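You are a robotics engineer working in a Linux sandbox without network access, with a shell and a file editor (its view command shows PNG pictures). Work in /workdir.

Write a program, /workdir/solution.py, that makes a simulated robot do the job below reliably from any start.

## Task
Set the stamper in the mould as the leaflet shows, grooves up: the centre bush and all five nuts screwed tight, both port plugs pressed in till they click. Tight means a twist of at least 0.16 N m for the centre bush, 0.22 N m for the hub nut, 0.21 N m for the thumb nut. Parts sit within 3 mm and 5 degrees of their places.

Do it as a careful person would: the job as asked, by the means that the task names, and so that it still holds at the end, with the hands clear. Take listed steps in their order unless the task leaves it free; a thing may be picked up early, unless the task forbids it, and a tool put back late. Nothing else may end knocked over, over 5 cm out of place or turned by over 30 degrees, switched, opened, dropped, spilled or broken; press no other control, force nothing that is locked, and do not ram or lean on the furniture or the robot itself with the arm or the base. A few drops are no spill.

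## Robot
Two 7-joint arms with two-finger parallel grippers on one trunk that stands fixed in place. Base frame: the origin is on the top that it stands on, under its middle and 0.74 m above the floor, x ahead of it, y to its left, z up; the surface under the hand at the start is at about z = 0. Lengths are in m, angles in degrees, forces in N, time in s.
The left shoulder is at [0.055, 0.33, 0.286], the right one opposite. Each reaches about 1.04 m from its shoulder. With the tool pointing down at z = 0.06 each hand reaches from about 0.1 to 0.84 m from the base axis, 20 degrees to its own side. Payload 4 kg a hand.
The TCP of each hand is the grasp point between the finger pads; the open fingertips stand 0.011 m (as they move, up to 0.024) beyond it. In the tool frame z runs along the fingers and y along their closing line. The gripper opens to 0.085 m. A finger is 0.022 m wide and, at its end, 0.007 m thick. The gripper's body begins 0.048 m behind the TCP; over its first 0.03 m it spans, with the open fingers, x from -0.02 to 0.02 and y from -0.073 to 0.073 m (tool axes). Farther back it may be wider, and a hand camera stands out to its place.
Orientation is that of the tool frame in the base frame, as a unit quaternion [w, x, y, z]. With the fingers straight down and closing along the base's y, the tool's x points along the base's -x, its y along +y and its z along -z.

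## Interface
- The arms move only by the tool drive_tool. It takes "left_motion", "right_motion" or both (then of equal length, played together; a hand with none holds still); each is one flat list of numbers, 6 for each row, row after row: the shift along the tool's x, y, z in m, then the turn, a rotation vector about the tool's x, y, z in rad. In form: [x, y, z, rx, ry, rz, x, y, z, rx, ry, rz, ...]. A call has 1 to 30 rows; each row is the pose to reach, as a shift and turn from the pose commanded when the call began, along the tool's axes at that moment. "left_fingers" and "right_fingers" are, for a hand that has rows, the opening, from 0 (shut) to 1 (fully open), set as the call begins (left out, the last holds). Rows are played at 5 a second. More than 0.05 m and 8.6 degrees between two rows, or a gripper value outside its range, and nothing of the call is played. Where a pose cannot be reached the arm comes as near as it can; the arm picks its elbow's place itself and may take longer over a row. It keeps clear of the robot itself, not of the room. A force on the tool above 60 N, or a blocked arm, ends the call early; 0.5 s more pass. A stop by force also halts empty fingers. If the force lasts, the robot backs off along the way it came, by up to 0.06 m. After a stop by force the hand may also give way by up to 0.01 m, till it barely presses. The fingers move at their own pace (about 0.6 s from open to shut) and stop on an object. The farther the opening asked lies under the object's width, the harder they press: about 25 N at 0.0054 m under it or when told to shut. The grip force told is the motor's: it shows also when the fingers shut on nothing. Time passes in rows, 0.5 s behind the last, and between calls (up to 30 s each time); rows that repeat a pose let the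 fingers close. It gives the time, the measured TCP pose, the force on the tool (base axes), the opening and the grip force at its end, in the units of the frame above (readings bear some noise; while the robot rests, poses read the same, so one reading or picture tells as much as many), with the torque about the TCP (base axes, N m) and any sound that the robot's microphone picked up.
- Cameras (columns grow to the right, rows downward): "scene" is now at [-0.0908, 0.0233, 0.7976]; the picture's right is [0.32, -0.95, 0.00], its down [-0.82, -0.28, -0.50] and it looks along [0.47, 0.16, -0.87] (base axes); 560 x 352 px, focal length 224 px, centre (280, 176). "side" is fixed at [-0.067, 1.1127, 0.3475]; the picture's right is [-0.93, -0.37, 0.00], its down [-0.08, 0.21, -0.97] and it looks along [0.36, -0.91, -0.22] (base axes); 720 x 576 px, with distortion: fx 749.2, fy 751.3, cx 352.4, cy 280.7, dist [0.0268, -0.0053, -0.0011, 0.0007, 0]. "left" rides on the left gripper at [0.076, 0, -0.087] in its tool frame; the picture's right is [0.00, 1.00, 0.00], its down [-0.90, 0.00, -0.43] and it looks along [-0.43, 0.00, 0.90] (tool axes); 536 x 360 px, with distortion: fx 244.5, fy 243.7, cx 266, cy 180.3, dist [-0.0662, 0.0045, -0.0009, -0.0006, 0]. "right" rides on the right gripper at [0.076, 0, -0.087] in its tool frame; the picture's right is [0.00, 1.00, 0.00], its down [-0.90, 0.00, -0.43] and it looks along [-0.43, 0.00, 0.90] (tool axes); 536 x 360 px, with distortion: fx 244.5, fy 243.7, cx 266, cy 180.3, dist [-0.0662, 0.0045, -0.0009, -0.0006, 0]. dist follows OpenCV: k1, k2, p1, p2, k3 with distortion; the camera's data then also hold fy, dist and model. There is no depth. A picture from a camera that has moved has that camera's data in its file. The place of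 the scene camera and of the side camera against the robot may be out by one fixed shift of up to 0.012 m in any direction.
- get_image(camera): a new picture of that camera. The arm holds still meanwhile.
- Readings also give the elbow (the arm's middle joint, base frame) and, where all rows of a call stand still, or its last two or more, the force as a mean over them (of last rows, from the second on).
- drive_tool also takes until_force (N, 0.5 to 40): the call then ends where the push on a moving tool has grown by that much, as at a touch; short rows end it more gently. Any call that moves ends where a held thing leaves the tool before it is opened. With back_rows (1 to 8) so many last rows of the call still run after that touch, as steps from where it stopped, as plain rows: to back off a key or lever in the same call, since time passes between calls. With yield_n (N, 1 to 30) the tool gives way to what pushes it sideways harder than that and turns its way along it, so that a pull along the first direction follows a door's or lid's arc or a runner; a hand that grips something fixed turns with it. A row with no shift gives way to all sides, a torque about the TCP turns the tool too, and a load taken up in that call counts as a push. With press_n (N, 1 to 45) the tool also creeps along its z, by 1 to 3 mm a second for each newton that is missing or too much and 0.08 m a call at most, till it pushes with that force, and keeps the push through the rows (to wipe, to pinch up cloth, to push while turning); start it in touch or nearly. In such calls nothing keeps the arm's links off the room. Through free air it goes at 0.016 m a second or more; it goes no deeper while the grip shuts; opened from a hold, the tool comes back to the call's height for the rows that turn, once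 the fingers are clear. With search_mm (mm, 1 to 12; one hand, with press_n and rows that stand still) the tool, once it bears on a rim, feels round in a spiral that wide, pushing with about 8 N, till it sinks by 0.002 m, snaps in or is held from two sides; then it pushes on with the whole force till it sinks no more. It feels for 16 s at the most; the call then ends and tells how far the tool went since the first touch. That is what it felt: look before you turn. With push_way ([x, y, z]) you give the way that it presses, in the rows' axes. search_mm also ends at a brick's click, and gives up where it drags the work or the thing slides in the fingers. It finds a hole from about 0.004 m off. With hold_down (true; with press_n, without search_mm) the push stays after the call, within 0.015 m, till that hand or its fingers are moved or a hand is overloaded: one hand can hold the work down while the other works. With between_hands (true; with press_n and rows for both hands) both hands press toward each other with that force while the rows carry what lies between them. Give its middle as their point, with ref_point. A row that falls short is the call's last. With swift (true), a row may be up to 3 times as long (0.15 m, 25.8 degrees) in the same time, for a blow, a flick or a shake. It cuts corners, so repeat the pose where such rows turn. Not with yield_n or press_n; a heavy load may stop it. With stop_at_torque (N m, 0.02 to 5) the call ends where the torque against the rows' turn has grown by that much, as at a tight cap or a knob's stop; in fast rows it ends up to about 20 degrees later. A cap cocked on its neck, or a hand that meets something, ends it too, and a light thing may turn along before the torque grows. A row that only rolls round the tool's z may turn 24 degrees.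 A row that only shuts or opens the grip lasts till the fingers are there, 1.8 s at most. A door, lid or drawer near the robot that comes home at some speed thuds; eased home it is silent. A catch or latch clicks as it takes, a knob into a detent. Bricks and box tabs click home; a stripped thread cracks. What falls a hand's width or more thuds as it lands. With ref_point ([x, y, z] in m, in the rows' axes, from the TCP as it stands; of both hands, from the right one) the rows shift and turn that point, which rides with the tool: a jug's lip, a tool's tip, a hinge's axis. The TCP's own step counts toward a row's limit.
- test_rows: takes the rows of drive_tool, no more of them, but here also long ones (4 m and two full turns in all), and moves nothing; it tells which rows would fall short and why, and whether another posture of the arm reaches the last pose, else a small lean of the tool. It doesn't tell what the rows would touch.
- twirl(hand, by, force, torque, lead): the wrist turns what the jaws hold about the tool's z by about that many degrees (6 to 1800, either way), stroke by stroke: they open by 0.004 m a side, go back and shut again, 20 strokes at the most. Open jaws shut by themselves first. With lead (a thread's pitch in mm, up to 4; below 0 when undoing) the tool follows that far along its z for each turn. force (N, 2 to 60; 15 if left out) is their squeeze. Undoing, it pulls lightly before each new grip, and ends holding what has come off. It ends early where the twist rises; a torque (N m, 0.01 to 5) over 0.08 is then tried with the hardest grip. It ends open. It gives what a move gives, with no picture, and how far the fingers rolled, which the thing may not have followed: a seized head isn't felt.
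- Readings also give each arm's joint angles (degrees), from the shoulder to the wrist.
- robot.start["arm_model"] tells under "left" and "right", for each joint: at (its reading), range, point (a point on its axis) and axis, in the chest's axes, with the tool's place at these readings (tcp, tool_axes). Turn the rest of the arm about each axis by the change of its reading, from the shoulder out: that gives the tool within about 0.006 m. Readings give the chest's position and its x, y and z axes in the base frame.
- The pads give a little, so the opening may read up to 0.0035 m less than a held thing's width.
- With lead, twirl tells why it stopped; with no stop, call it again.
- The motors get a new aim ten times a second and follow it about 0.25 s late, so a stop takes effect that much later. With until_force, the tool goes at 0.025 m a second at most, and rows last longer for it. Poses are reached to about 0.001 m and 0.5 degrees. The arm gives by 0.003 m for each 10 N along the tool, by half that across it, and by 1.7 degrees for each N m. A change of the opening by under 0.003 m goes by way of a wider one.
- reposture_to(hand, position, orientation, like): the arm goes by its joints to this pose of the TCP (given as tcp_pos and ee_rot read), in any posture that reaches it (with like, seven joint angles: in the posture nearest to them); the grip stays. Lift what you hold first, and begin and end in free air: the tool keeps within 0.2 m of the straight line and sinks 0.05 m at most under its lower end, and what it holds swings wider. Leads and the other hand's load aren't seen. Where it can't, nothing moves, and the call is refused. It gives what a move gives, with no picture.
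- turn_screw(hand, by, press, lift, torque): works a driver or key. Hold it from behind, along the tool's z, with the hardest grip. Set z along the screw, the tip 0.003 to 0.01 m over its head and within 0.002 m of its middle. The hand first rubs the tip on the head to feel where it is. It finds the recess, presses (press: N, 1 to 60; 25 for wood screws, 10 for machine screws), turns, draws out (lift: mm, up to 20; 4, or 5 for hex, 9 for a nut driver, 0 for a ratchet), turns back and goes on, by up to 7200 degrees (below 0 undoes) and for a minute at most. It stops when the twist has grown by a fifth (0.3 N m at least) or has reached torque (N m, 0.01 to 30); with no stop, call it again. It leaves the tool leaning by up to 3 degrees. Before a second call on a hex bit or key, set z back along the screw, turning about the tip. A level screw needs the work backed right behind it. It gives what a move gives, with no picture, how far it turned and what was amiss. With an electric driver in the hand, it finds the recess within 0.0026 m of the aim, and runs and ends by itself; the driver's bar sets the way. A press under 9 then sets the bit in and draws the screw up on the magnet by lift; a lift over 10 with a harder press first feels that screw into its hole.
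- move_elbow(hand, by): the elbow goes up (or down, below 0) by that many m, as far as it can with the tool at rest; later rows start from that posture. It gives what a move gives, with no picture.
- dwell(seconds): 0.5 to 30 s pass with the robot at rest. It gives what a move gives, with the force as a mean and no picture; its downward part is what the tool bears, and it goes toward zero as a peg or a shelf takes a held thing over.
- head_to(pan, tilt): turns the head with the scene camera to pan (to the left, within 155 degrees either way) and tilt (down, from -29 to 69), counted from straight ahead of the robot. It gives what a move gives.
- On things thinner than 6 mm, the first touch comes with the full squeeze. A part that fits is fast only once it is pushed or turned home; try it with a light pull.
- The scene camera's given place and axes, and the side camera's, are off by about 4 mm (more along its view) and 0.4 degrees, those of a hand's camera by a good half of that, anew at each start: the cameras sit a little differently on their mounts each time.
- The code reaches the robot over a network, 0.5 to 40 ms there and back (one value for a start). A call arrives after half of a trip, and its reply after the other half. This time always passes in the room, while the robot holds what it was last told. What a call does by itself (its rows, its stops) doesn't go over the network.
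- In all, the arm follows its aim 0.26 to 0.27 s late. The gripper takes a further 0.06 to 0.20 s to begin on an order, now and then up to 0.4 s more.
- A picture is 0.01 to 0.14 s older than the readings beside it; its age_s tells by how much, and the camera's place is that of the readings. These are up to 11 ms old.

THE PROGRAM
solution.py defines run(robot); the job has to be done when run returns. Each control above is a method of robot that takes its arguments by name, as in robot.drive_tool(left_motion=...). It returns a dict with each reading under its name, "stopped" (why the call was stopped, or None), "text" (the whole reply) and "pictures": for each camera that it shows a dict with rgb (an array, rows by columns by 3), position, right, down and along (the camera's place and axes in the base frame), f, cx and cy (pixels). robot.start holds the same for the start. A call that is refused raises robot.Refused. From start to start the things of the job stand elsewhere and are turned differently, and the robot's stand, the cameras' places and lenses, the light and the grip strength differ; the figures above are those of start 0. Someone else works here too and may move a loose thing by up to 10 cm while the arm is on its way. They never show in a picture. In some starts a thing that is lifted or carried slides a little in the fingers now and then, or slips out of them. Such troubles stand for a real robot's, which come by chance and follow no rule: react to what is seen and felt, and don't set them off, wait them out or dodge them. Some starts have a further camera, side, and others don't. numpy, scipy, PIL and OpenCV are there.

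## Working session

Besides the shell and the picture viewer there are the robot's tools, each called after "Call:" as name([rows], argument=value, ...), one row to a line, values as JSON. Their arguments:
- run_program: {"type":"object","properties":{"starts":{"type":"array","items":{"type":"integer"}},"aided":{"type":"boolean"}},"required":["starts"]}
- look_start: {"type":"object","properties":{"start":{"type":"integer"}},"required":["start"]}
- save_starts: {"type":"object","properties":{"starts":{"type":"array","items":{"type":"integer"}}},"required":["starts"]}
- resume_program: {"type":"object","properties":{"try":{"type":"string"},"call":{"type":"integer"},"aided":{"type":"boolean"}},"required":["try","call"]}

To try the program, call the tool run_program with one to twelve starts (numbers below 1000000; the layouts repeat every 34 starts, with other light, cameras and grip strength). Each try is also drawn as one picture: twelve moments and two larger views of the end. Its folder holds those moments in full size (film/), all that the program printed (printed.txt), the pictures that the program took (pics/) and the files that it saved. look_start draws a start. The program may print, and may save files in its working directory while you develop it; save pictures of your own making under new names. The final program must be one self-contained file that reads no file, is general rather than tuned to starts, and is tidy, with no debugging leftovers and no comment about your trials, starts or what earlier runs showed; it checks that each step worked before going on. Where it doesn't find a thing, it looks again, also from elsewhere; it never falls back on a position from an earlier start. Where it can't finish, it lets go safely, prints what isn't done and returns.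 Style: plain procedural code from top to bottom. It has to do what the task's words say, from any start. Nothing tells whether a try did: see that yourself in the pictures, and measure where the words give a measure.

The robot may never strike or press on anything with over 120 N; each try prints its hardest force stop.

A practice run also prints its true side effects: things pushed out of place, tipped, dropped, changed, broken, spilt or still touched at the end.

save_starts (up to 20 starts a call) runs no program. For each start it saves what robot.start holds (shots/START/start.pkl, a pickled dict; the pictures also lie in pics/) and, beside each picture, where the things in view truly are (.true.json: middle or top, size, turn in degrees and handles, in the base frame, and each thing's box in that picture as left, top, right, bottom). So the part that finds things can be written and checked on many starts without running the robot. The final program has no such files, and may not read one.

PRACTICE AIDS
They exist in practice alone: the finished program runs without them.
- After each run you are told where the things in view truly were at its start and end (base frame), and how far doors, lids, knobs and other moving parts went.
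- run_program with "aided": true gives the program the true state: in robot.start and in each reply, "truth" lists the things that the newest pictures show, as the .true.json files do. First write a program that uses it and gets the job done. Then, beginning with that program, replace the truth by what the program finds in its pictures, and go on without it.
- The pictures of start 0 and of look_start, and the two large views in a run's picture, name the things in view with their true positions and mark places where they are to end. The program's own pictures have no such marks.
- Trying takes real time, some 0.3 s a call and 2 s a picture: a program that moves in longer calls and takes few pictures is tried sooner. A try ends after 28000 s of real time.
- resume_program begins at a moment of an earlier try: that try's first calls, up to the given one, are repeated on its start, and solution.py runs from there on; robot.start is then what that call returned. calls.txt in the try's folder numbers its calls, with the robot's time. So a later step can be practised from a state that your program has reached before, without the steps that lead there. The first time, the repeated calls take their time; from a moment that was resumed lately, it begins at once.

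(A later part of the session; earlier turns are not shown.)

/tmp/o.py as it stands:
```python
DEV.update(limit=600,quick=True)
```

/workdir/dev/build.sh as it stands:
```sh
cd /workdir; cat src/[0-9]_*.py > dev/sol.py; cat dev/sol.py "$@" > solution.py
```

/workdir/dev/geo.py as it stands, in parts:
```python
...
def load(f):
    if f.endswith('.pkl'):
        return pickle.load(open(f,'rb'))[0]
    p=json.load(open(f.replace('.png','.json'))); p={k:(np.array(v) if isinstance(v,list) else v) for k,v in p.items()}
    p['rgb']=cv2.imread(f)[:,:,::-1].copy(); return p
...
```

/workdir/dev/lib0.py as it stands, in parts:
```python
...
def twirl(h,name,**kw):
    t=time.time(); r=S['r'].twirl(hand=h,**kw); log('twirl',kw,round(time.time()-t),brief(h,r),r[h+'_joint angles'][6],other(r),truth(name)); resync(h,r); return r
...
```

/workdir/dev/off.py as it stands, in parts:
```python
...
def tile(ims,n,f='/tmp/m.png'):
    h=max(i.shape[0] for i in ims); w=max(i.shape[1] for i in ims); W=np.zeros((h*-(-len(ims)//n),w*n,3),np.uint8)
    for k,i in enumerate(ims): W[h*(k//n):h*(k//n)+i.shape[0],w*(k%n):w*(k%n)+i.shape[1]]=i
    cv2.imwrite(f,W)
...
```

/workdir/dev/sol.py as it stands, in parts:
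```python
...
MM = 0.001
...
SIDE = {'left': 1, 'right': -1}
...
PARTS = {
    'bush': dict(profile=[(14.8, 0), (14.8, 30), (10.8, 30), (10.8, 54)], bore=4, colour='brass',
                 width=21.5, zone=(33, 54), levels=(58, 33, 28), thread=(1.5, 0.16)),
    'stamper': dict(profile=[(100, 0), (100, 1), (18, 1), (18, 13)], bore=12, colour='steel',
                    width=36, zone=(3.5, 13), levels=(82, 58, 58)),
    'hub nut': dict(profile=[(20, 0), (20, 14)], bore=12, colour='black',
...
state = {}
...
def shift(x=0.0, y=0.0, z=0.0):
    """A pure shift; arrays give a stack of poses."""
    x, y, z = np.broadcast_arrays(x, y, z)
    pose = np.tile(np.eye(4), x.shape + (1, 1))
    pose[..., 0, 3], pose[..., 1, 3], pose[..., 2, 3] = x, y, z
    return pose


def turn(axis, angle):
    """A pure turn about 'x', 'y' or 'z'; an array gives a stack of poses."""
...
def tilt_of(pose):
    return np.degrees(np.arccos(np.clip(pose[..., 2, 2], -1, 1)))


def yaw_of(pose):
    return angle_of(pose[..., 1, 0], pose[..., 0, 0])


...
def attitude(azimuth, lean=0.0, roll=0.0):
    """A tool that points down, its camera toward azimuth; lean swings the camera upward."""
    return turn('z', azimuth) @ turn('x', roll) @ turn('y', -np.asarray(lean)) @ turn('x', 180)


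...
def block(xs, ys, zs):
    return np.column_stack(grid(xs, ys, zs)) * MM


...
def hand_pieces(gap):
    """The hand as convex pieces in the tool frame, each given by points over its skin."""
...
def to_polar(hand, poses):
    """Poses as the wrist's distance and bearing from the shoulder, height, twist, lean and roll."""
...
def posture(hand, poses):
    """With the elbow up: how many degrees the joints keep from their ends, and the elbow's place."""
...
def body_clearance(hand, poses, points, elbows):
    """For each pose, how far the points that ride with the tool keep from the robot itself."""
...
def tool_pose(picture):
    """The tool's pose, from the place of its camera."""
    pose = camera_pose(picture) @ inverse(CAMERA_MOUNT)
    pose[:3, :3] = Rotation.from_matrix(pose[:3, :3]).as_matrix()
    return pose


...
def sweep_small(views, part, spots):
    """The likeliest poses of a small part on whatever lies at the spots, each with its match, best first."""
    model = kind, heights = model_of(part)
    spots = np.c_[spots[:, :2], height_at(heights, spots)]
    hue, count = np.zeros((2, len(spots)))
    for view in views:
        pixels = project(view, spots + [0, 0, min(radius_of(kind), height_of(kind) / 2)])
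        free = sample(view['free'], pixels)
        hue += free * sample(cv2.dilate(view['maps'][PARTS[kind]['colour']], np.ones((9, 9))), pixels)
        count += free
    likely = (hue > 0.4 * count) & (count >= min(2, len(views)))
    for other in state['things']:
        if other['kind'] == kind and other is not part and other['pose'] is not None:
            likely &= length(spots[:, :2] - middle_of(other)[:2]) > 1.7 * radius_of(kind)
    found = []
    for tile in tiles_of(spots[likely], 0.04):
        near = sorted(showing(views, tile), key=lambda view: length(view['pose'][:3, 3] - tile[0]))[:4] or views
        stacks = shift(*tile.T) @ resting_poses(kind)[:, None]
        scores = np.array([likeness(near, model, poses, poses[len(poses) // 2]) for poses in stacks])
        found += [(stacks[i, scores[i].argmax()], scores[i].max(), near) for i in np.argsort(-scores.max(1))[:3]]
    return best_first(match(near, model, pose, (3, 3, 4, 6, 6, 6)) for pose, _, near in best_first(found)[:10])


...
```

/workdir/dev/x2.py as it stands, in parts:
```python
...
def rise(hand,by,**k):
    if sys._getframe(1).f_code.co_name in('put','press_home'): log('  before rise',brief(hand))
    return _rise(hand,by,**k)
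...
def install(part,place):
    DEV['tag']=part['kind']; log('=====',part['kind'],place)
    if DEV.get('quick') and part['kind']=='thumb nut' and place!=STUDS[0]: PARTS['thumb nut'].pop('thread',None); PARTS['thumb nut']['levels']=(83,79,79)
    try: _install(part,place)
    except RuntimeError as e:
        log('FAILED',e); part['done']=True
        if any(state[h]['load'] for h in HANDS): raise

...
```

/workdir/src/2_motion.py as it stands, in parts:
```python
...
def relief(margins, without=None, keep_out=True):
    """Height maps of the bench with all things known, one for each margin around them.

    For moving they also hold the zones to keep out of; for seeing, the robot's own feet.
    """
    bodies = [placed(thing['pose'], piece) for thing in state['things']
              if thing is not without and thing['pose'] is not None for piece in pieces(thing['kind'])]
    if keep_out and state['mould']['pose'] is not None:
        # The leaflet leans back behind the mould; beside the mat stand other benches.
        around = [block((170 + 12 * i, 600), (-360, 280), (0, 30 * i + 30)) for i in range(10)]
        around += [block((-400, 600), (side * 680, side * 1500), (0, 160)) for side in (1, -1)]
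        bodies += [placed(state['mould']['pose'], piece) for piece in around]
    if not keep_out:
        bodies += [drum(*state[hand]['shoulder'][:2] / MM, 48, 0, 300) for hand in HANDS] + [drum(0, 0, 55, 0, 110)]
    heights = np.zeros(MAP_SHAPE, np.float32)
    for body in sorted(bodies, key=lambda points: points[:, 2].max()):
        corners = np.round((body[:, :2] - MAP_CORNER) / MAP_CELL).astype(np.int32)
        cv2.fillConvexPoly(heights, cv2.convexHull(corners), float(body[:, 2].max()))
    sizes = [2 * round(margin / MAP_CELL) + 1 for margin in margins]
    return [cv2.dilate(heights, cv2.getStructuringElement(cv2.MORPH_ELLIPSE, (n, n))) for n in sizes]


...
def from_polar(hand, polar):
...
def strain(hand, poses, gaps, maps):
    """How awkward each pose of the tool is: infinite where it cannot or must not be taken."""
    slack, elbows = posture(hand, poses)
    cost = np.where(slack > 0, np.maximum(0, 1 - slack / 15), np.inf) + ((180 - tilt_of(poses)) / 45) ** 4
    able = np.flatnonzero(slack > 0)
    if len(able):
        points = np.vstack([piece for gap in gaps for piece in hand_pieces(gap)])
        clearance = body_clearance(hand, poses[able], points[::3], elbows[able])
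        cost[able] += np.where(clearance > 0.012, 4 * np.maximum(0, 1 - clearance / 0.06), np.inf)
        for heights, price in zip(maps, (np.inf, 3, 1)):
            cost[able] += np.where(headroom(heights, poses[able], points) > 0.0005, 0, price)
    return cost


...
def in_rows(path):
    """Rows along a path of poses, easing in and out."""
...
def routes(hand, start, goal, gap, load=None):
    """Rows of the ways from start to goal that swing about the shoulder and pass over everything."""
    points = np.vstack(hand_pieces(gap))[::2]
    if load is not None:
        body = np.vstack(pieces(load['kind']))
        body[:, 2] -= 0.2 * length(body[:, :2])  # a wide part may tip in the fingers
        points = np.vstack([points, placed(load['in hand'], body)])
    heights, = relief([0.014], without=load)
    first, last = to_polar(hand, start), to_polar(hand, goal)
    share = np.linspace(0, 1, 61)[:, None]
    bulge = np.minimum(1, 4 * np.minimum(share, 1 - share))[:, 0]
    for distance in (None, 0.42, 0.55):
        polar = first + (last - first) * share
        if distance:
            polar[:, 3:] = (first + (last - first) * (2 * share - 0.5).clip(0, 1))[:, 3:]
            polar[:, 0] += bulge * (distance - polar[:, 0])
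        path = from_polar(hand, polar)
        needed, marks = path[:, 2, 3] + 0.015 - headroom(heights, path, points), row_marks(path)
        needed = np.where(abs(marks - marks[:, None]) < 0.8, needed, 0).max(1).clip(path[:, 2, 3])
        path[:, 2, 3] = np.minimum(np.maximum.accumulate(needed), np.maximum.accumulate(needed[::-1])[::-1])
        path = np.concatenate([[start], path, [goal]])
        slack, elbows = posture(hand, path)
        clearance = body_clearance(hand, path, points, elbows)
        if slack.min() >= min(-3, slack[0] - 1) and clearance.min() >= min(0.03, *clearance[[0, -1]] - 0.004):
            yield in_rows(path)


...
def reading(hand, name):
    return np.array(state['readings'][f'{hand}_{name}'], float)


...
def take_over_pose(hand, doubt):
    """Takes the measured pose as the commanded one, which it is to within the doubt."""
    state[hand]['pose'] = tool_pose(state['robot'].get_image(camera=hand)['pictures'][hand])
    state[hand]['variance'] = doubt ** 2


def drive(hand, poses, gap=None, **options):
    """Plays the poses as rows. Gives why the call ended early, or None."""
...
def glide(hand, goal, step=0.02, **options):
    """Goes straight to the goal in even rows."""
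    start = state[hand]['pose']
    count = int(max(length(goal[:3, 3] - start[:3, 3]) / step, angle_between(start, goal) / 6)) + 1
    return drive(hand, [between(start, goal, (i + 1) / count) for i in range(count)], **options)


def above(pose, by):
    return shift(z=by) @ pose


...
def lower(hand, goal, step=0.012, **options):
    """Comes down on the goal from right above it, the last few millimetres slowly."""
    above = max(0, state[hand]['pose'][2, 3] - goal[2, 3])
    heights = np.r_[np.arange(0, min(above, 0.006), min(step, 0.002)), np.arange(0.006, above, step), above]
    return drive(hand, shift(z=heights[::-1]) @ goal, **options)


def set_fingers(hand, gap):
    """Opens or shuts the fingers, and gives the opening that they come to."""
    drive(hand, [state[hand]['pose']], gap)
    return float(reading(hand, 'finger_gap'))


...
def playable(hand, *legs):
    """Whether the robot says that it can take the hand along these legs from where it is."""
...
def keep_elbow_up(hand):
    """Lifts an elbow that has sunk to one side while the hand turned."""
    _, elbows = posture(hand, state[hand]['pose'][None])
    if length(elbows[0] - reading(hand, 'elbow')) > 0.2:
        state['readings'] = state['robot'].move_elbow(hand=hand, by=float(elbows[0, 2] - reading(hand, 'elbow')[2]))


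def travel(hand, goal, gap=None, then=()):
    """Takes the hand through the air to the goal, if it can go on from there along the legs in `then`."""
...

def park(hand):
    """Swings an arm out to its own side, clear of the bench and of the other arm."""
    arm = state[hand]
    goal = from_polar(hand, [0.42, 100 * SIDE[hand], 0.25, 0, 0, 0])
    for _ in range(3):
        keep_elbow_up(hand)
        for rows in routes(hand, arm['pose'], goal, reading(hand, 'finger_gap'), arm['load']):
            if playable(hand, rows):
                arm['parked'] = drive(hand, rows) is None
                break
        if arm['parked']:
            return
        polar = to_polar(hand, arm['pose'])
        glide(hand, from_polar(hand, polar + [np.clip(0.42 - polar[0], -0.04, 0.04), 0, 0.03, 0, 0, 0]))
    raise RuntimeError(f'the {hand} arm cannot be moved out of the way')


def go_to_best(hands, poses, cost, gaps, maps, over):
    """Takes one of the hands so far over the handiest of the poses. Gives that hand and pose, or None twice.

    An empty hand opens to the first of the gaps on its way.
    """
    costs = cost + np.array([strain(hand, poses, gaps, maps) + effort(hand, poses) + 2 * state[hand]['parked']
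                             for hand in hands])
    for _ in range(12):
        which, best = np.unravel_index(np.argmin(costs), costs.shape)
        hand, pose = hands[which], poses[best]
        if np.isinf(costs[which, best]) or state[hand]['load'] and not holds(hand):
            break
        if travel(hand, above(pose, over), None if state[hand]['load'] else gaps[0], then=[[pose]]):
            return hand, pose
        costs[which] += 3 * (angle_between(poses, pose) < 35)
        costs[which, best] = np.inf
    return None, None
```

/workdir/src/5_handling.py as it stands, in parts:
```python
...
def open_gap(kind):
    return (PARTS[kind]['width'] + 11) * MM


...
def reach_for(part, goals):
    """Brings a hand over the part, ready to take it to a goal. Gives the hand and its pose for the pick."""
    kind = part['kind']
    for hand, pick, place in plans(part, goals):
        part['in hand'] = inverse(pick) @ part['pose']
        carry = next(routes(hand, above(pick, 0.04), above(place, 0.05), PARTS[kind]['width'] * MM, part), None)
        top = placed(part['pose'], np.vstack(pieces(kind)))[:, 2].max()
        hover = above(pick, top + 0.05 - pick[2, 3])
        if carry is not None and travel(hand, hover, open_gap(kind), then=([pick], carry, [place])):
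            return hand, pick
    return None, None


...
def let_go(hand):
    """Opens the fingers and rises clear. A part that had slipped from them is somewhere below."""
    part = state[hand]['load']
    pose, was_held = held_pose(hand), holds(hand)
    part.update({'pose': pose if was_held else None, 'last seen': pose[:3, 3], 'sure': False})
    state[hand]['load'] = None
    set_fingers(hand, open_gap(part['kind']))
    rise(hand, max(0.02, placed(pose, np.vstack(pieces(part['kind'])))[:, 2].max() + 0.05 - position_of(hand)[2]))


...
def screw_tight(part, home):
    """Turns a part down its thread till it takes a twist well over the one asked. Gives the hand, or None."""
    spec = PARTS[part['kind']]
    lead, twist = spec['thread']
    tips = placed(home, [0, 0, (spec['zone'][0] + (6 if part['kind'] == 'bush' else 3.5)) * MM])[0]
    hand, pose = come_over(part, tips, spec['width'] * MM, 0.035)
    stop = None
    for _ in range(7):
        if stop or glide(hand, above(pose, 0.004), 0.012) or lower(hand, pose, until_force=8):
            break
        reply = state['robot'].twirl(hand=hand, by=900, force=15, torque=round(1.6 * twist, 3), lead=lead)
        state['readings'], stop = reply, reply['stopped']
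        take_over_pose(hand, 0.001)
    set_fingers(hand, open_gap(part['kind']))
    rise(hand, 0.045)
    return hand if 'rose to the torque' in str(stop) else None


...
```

View /tmp/m.png

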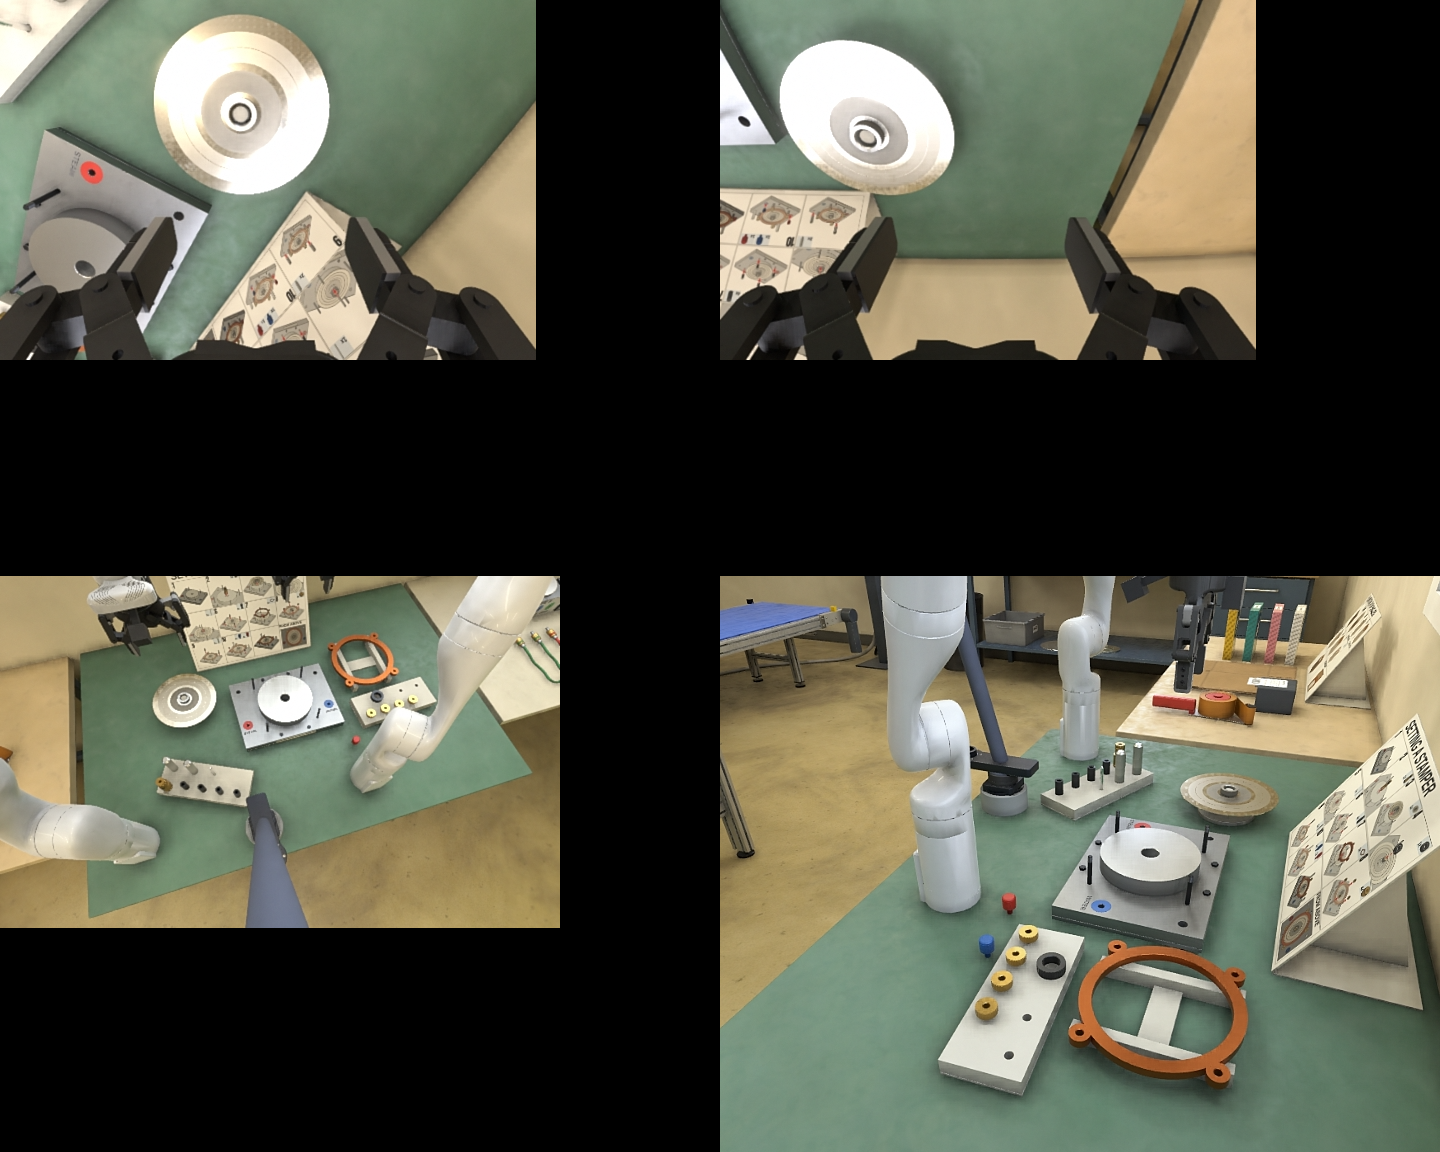

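```bash
cd /workdir; cat > /tmp/a.py <<'E'
import sys; sys.path.insert(0,'/workdir/dev')
from off import *
F=sorted(glob.glob('/workdir/runs/017_start11/pics/*.png'))
for f in F[25:28]:
    p=geo.load(f); h='left' if 'left' in f else 'right'; T=tool_pose(p); print(f[-14:],T[:3,3],to_polar(h,T),posture(h,T[None]),body_clearance(h,T[None],np.vstack(hand_pieces(.085)),posture(h,T[None])[1]))
tile([cv2.imread(f) for f in F[26:28]],2)
E
python3 /tmp/a.py; ls runs/017_start11/film; cat runs/017_start11/printed.txt | head -5
```

```text
/085_right.png [0.5  0.27 0.22] [ 0.67 45.44  0.22 59.75 25.21 -0.01] (array([16.4]), array([[ 0.31, -0.08,  0.51]])) [0.2]
/088_right.png [ 0.71 -0.18  0.34] [ 0.57  8.6   0.34 40.42 19.61 -3.85] (array([32.02]), array([[ 0.32, -0.29,  0.62]])) [0.19]
s/096_left.png [0.12 0.45 0.23] [  0.21  68.78   0.23   6.38 -15.13  -0.06] (array([12.44]), array([[0.04, 0.28, 0.7 ]])) [0.07]
00_0s.png
01_17s.png
02_44s.png
03_61s.png
04_80s.png
05_100s.png
06_144s.png
07_232s.png
08_289s.png
09_379s.png
10_443s.png
11_514s.png
```

View /tmp/m.png

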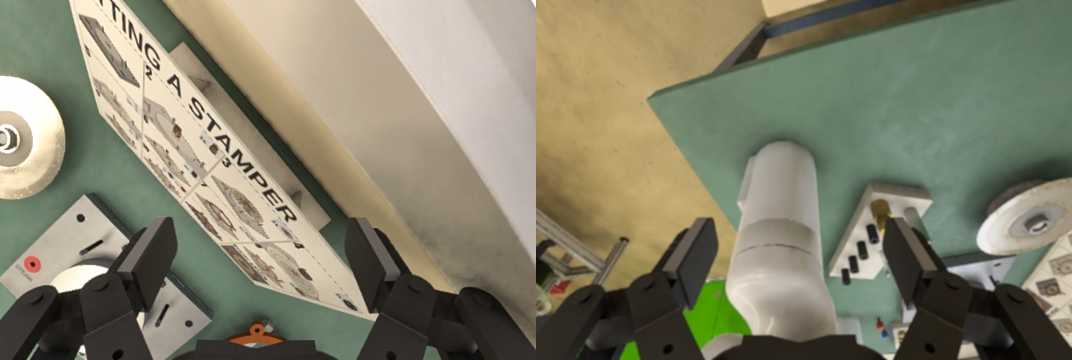

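```bash
cd /workdir; python3 - <<'E'
f='src/2_motion.py'; s=open(f).read()
s=s.replace('''        # The leaflet leans back behind the mould; beside the mat stand other benches.
''','''        # Behind the mould the leaflet leans back toward a wall; beside the mat stand other benches.
''')
s=s.replace('''        around += [block((-400, 600), (side * 680, side * 1500), (0, 160)) for side in (1, -1)]
''','''        around += [block((290, 900), (-1500, 1500), (0, 2000))]
        around += [block((-400, 600), (side * 680, side * 1500), (0, 190)) for side in (1, -1)]
''')
s=s.replace('''+ ((180 - tilt_of(poses)) / 45) ** 4
''','''+ ((180 - tilt_of(poses)) / 45) ** 4
    cost += (to_polar(hand, poses)[:, 3] / 140) ** 4
''')
s=s.replace('''"""Rows of the ways from start to goal that swing about the shoulder and pass over everything."""''','''"""Rows of the ways from start to goal that swing about the shoulder and pass over everything, shortest first."""''')
s=s.replace('''    for distance in (None, 0.42, 0.55):
''','''    found = []
    for distance in (None, 0.3, 0.42, 0.55):
''').replace('''            yield in_rows(path)
''','''            found.append(in_rows(path))
    return sorted(found, key=len)
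''')
a=s.index("def park(hand)"); b=s.index("def go_to_best")
s=s[:a]+'''def unwind(hand):
    """Rolls the wrist back toward the middle of its range."""
    roll = reading(hand, 'joint angles')[6]
    if abs(roll) > 80:
        drive(hand, state[hand]['pose'] @ turn('z', np.sign(roll) * np.arange(20, abs(roll) - 40, 20)))


def park(hand):
    """Swings an arm out to its own side, clear of the bench and of the other arm."""
    arm = state[hand]
    goal = from_polar(hand, [0.42, 100 * SIDE[hand], 0.25, 0, 0, 0])
    for _ in range(4):
        keep_elbow_up(hand)
        for rows in routes(hand, arm['pose'], goal, reading(hand, 'finger_gap'), arm['load']):
            if playable(hand, rows):
                arm['parked'] = drive(hand, rows) is None
                break
        if arm['parked']:
            return
        rise(hand, 0.04)
        unwind(hand)
        polar = to_polar(hand, arm['pose'])
        glide(hand, from_polar(hand, polar + [np.clip(0.42 - polar[0], -0.04, 0.04), 0, 0, 0, 0, 0]), until_force=10)
    raise RuntimeError(f'the {hand} arm cannot be moved out of the way')


'''+s[b:]
open(f,'w').write(s)
f='src/5_handling.py'; s=open(f).read()
s=s.replace("carry = next(routes(hand, above(pick, 0.04), above(place, 0.05), PARTS[kind]['width'] * MM, part), None)","carries = routes(hand, above(pick, 0.04), above(place, 0.05), PARTS[kind]['width'] * MM, part)")
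s=s.replace("if carry is not None and travel(hand, hover, open_gap(kind), then=([pick], carry, [place])):","if carries and travel(hand, hover, open_gap(kind), then=([pick], carries[0], [place])):")
a=s.index("    stop = None\n    for _ in range(7)"); b=s.index("    return hand if 'rose to")
s=s[:a]+'''    stop = lower(hand, pose, until_force=8)
    for _ in range(7):
        if stop:
            break
        reply = state['robot'].twirl(hand=hand, by=900, force=15, torque=round(1.6 * twist, 3), lead=lead)
        state['readings'], stop = reply, reply['stopped']
        take_over_pose(hand, 0.001)
        drive(hand, [shift(*pose[:3, 3]) @ attitude(yaw_of(state[hand]['pose']))] * 2, open_gap(part['kind']))
    rise(hand, 0.04)
    unwind(hand)
'''+s[b:]
s=s.replace('''        drive(hand, [shift(*pose[:3, 3]) @ attitude(yaw_of(state[hand]['pose']))] * 2, open_gap(part['kind']))
''','''        set_fingers(hand, open_gap(part['kind']))
        glide(hand, shift(*pose[:3, 3]) @ attitude(yaw_of(state[hand]['pose'])), 0.002)
''')
open(f,'w').write(s)
E
sed -i "s/log('FAILED',e); part\['done'\]=True/log('FAILED',e); part['done']=True\n        if 'arm cannot' in str(e): raise/" dev/x2.py
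echo "DEV.update(limit=1600,quick=True)" > /tmp/o.py; sh dev/build.sh dev/h_base.py dev/x2.py /tmp/o.py; cd /tmp && python3 -c "
import sys; sys.path.insert(0,'/workdir'); import solution"
```

```text
(no output)
```

Call:
run_program(starts=[6,9,15,20], aided=true)

```text
start 6: the program ran to its end; ended at 327 s after 982 calls; force stops 0; side effects: none; picture: runs/018_start6/film.png
truly, at the start (base frame, m): guide pillar middle [0.245, 0.617, 0.053], turned 76.0 degrees; guide pillar middle [0.231, 0.558, 0.053], turned 76.0 degrees; nickel stamper middle [0.446, 0.587, 0.051], turned 100.0 degrees; centre pin middle [0.217, 0.5, 0.042], turned 76.0 degrees; clamp ring middle [0.406, -0.068, 0.031], turned -94.0 degrees; spacer sleeve middle [0.185, 0.58, 0.042], turned 76.0 degrees; spacer sleeve middle [0.173, 0.531, 0.042], turned 76.0 degrees; spacer sleeve middle [0.162, 0.483, 0.042], turned 76.0 degrees; spacer sleeve middle [0.15, 0.434, 0.042], turned 76.0 degrees; centre bush middle [0.203, 0.432, 0.053], turned 76.0 degrees; hub nut middle [0.179, -0.021, 0.033], turned 99.0 degrees; thumb nut middle [0.12, 0.021, 0.034], turned 99.0 degrees; thumb nut middle [0.127, -0.029, 0.034], turned 99.0 degrees; thumb nut middle [0.135, -0.078, 0.034], turned 99.0 degrees; thumb nut middle [0.142, -0.128, 0.034], turned 99.0 degrees; red port plug middle [0.141, -0.254, 0.017], turned 139.0 degrees
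truly, at the end (base frame, m): guide pillar middle [0.245, 0.617, 0.053], turned 76.0 degrees; guide pillar middle [0.231, 0.558, 0.053], turned 76.0 degrees; nickel stamper middle [0.446, 0.587, 0.051], turned 100.0 degrees; centre pin middle [0.217, 0.5, 0.042], turned 76.0 degrees; clamp ring middle [0.406, -0.068, 0.031], turned -94.0 degrees; spacer sleeve middle [0.185, 0.58, 0.042], turned 76.0 degrees; spacer sleeve middle [0.173, 0.531, 0.042], turned 76.0 degrees; spacer sleeve middle [0.162, 0.483, 0.042], turned 76.0 degrees; spacer sleeve middle [0.15, 0.434, 0.042], turned 76.0 degrees; centre bush middle [0.359, 0.23, 0.055], turned 30.0 degrees; hub nut middle [0.179, -0.021, 0.033], turned 99.0 degrees; thumb nut middle [0.12, 0.021, 0.034], turned 99.0 degrees; thumb nut middle [0.127, -0.029, 0.034], turned 99.0 degrees; thumb nut middle [0.135, -0.078, 0.034], turned 99.0 degrees; thumb nut middle [0.142, -0.128, 0.034], turned 99.0 degrees; red port plug middle [0.141, -0.254, 0.017], turned 139.0 degrees
Stopped: the left arm cannot be moved out of the way.

start 9: the program ran to its end; ended at 292 s after 240 calls; force stops 0; side effects: none; picture: runs/018_start9/film.png
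truly, at the start (base frame, m): guide pillar middle [0.184, 0.636, 0.053], turned 97.0 degrees; guide pillar middle [0.191, 0.577, 0.053], turned 97.0 degrees; nickel stamper middle [0.375, 0.582, 0.051], turned 98.0 degrees; centre pin middle [0.199, 0.517, 0.042], turned 97.0 degrees; clamp ring middle [0.433, -0.091, 0.031], turned -97.0 degrees; spacer sleeve middle [0.14, 0.58, 0.042], turned 97.0 degrees; spacer sleeve middle [0.146, 0.531, 0.042], turned 97.0 degrees; spacer sleeve middle [0.153, 0.481, 0.042], turned 97.0 degrees; spacer sleeve middle [0.159, 0.431, 0.042], turned 97.0 degrees; centre bush middle [0.209, 0.448, 0.053], turned 97.0 degrees; hub nut middle [0.169, 0.043, 0.033], turned 108.0 degrees; thumb nut middle [0.104, 0.074, 0.034], turned 108.0 degrees; thumb nut middle [0.12, 0.026, 0.034], turned 108.0 degrees; thumb nut middle [0.135, -0.021, 0.034], turned 108.0 degrees; thumb nut middle [0.151, -0.069, 0.034], turned 108.0 degrees; red port plug middle [0.144, -0.18, 0.017], turned -92.0 degrees
truly, at the end (base frame, m): guide pillar middle [0.184, 0.636, 0.053], turned 97.0 degrees; guide pillar middle [0.191, 0.577, 0.053], turned 97.0 degrees; nickel stamper middle [0.375, 0.582, 0.051], turned 98.0 degrees; centre pin middle [0.199, 0.517, 0.042], turned 97.0 degrees; clamp ring middle [0.433, -0.091, 0.031], turned -97.0 degrees; spacer sleeve middle [0.14, 0.58, 0.042], turned 97.0 degrees; spacer sleeve middle [0.146, 0.531, 0.042], turned 97.0 degrees; spacer sleeve middle [0.153, 0.481, 0.042], turned 97.0 degrees; spacer sleeve middle [0.159, 0.431, 0.042], turned 97.0 degrees; centre bush middle [0.359, 0.23, 0.055], turned 49.0 degrees; hub nut middle [0.169, 0.043, 0.033], turned 108.0 degrees; thumb nut middle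 [0.104, 0.074, 0.034], turned 108.0 degrees; thumb nut middle [0.12, 0.026, 0.034], turned 108.0 degrees; thumb nut middle [0.135, -0.021, 0.034], turned 108.0 degrees; thumb nut middle [0.151, -0.069, 0.034], turned 108.0 degrees; red port plug middle [0.144, -0.18, 0.017], turned -92.0 degrees
Stopped: the left arm cannot be moved out of the way.

start 15: the program ran to its end; ended at 285 s after 225 calls; force stops 0; side effects: none; picture: runs/018_start15/film.png
truly, at the start (base frame, m): guide pillar middle [0.289, 0.224, 0.053], turned 63.0 degrees; guide pillar middle [0.263, 0.171, 0.053], turned 63.0 degrees; nickel stamper middle [0.482, 0.173, 0.051], turned 86.0 degrees; centre pin middle [0.236, 0.117, 0.042], turned 63.0 degrees; clamp ring middle [0.49, -0.51, 0.031], turned -87.0 degrees; spacer sleeve middle [0.222, 0.202, 0.042], turned 63.0 degrees; spacer sleeve middle [0.2, 0.158, 0.042], turned 63.0 degrees; spacer sleeve middle [0.177, 0.113, 0.042], turned 63.0 degrees; spacer sleeve middle [0.155, 0.068, 0.042], turned 63.0 degrees; centre bush middle [0.25, 0.251, 0.053], turned 128.0 degrees; hub nut middle [0.288, -0.476, 0.033], turned -92.0 degrees; thumb nut middle [0.238, -0.402, 0.034], turned 85.0 degrees; thumb nut middle [0.233, -0.452, 0.034], turned 85.0 degrees; thumb nut middle [0.229, -0.502, 0.034], turned 85.0 degrees; thumb nut middle [0.224, -0.552, 0.034], turned 85.0 degrees; red port plug middle [0.355, -0.369, 0.011], turned -176.0 degrees
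truly, at the end (base frame, m): guide pillar middle [0.289, 0.224, 0.053], turned 63.0 degrees; guide pillar middle [0.263, 0.171, 0.053], turned 63.0 degrees; nickel stamper middle [0.482, 0.173, 0.051], turned 86.0 degrees; centre pin middle [0.236, 0.117, 0.042], turned 63.0 degrees; clamp ring middle [0.49, -0.51, 0.031], turned -87.0 degrees; spacer sleeve middle [0.222, 0.202, 0.042], turned 63.0 degrees; spacer sleeve middle [0.2, 0.158, 0.042], turned 63.0 degrees; spacer sleeve middle [0.177, 0.113, 0.042], turned 63.0 degrees; spacer sleeve middle [0.155, 0.068, 0.042], turned 63.0 degrees; centre bush middle [0.359, -0.17, 0.055], turned 99.0 degrees; hub nut middle [0.288, -0.476, 0.033], turned -92.0 degrees; thumb nut middle [0.238, -0.402, 0.034], turned 85.0 degrees; thumb nut middle [0.233, -0.452, 0.034], turned 85.0 degrees; thumb nut middle [0.229, -0.502, 0.034], turned 85.0 degrees; thumb nut middle [0.224, -0.552, 0.034], turned 85.0 degrees; red port plug middle [0.355, -0.369, 0.011], turned -176.0 degrees
Stopped: the left arm cannot be moved out of the way.

start 20: the program ran to its end; ended at 506 s after 334 calls; force stops 0; side effects: md pin is still touched; picture: runs/018_start20/film.png
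truly, at the start (base frame, m): guide pillar middle [0.244, 0.678, 0.053], turned 105.0 degrees; guide pillar middle [0.259, 0.62, 0.053], turned 105.0 degrees; nickel stamper middle [0.456, 0.525, 0.051], turned 91.0 degrees; centre pin middle [0.274, 0.562, 0.042], turned 105.0 degrees; clamp ring middle [0.377, -0.061, 0.031], turned -101.0 degrees; spacer sleeve middle [0.208, 0.617, 0.042], turned 105.0 degrees; spacer sleeve middle [0.221, 0.569, 0.042], turned 105.0 degrees; spacer sleeve middle [0.234, 0.52, 0.042], turned 105.0 degrees; spacer sleeve middle [0.247, 0.472, 0.042], turned 105.0 degrees; centre bush middle [0.28, 0.506, 0.053], turned -151.0 degrees; hub nut middle [0.172, -0.037, 0.033], turned 95.0 degrees; thumb nut middle [0.116, 0.009, 0.034], turned 95.0 degrees; thumb nut middle [0.12, -0.041, 0.034], turned 95.0 degrees; thumb nut middle [0.124, -0.091, 0.034], turned 95.0 degrees; thumb nut middle [0.128, -0.141, 0.034], turned 95.0 degrees; red port plug middle [0.105, -0.228, 0.028], turned -173.0 degrees
truly, at the end (base frame, m): guide pillar middle [0.244, 0.678, 0.053], turned 105.0 degrees; guide pillar middle [0.259, 0.62, 0.053], turned 105.0 degrees; nickel stamper middle [0.359, 0.229, 0.065], turned 48.0 degrees; centre pin middle [0.358, 0.218, 0.201], turned 24.0 degrees; clamp ring middle [0.377, -0.061, 0.031], turned -101.0 degrees; spacer sleeve middle [0.208, 0.617, 0.042], turned 105.0 degrees; spacer sleeve middle [0.221, 0.569, 0.042], turned 105.0 degrees; spacer sleeve middle [0.234, 0.52, 0.042], turned 105.0 degrees; spacer sleeve middle [0.246, 0.472, 0.042], turned 105.0 degrees; centre bush middle [0.359, 0.23, 0.055], turned 153.0 degrees; hub nut middle [0.359, 0.23, 0.078], turned 119.0 degrees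; thumb nut middle [0.116, 0.009, 0.034], turned 95.0 degrees; thumb nut middle [0.12, -0.041, 0.034], turned 95.0 degrees; thumb nut middle [0.124, -0.091, 0.034], turned 95.0 degrees; thumb nut middle [0.128, -0.141, 0.034], turned 95.0 degrees; red port plug middle [0.105, -0.228, 0.028], turned -173.0 degrees
Stopped: there is nowhere to put the pin.
```

```bash
cd /workdir; for s in 6 9 15 20; do echo "#### $s"; grep -E '=====|FAILED|seek|left the tool|Error|limit|thud|REFUSED' runs/018_start$s/log.txt | sed -E 's/ +/ /g; s/===== //' | cut -c1-70 | head -50 | tr '\n' ';'; echo; done
```

```text
#### 6
 95 287 bush (0, 0); 244 404 stamper (0, 0); 246 713 FAILED no hand can get at the stamper; 246 713 hub nut (0, 0); 312 737 FAILED the left arm cannot be moved out of the way; raise RuntimeError(f'the {hand} arm cannot be moved out of the way');RuntimeError: the left arm cannot be moved out of the way;
#### 9
 99 286 bush (0, 0); 279 444 FAILED the left arm cannot be moved out of the way; raise RuntimeError(f'the {hand} arm cannot be moved out of the way');RuntimeError: the left arm cannot be moved out of the way;
#### 15
 95 280 bush (0, 0); 271 437 FAILED the left arm cannot be moved out of the way; raise RuntimeError(f'the {hand} arm cannot be moved out of the way');RuntimeError: the left arm cannot be moved out of the way;
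#### 20
 100 284 bush (0, 0); 265 422 stamper (0, 0); 296 453 hub nut (0, 0); 418 550 pin (0, 0); 465 639 FAILED there is nowhere to put the pin; raise RuntimeError(f'the {hand} arm cannot be moved out of the way');RuntimeError: the left arm cannot be moved out of the way;
```

```bash
cd /workdir; ls; wc -l src/*; cat dev/L; cat dev/build.sh; ls runs | tail -20
```

```text
dev
pics
runs
shots
solution.py
src
start0
  241 src/1_models.py
  355 src/2_motion.py
  359 src/3_vision.py
  184 src/4_finding.py
  289 src/5_handling.py
   90 src/6_job.py
 1518 total
#!/bin/sh
# usage: dev/L run_start [from-pattern] [max lines]
awk -v p="${2:-.}" '$0~p{f=1} f' /workdir/runs/$1/log.txt | sed -E 's/row [0-9, ]+\(/(/; s/\(1 is at the shoulder\)//; s/  +/ /g; s/\[ /[/g' | awk '/test:|OOR/{if(++n>2)next} !/test:|OOR/{n=0} 1' | cut -c1-${4:-170} | head -${3:-40}
cd /workdir; cat src/[0-9]_*.py > dev/sol.py; cat dev/sol.py "$@" > solution.py
014_start26
014_start3
014_start32
014_start4
014_start6
014_start7
014_start9
015_start1
015_start2
015_start7
016_start0
016_start1
016_start15
016_start2
017_start11
017_start5
018_start15
018_start20
018_start6
018_start9
```

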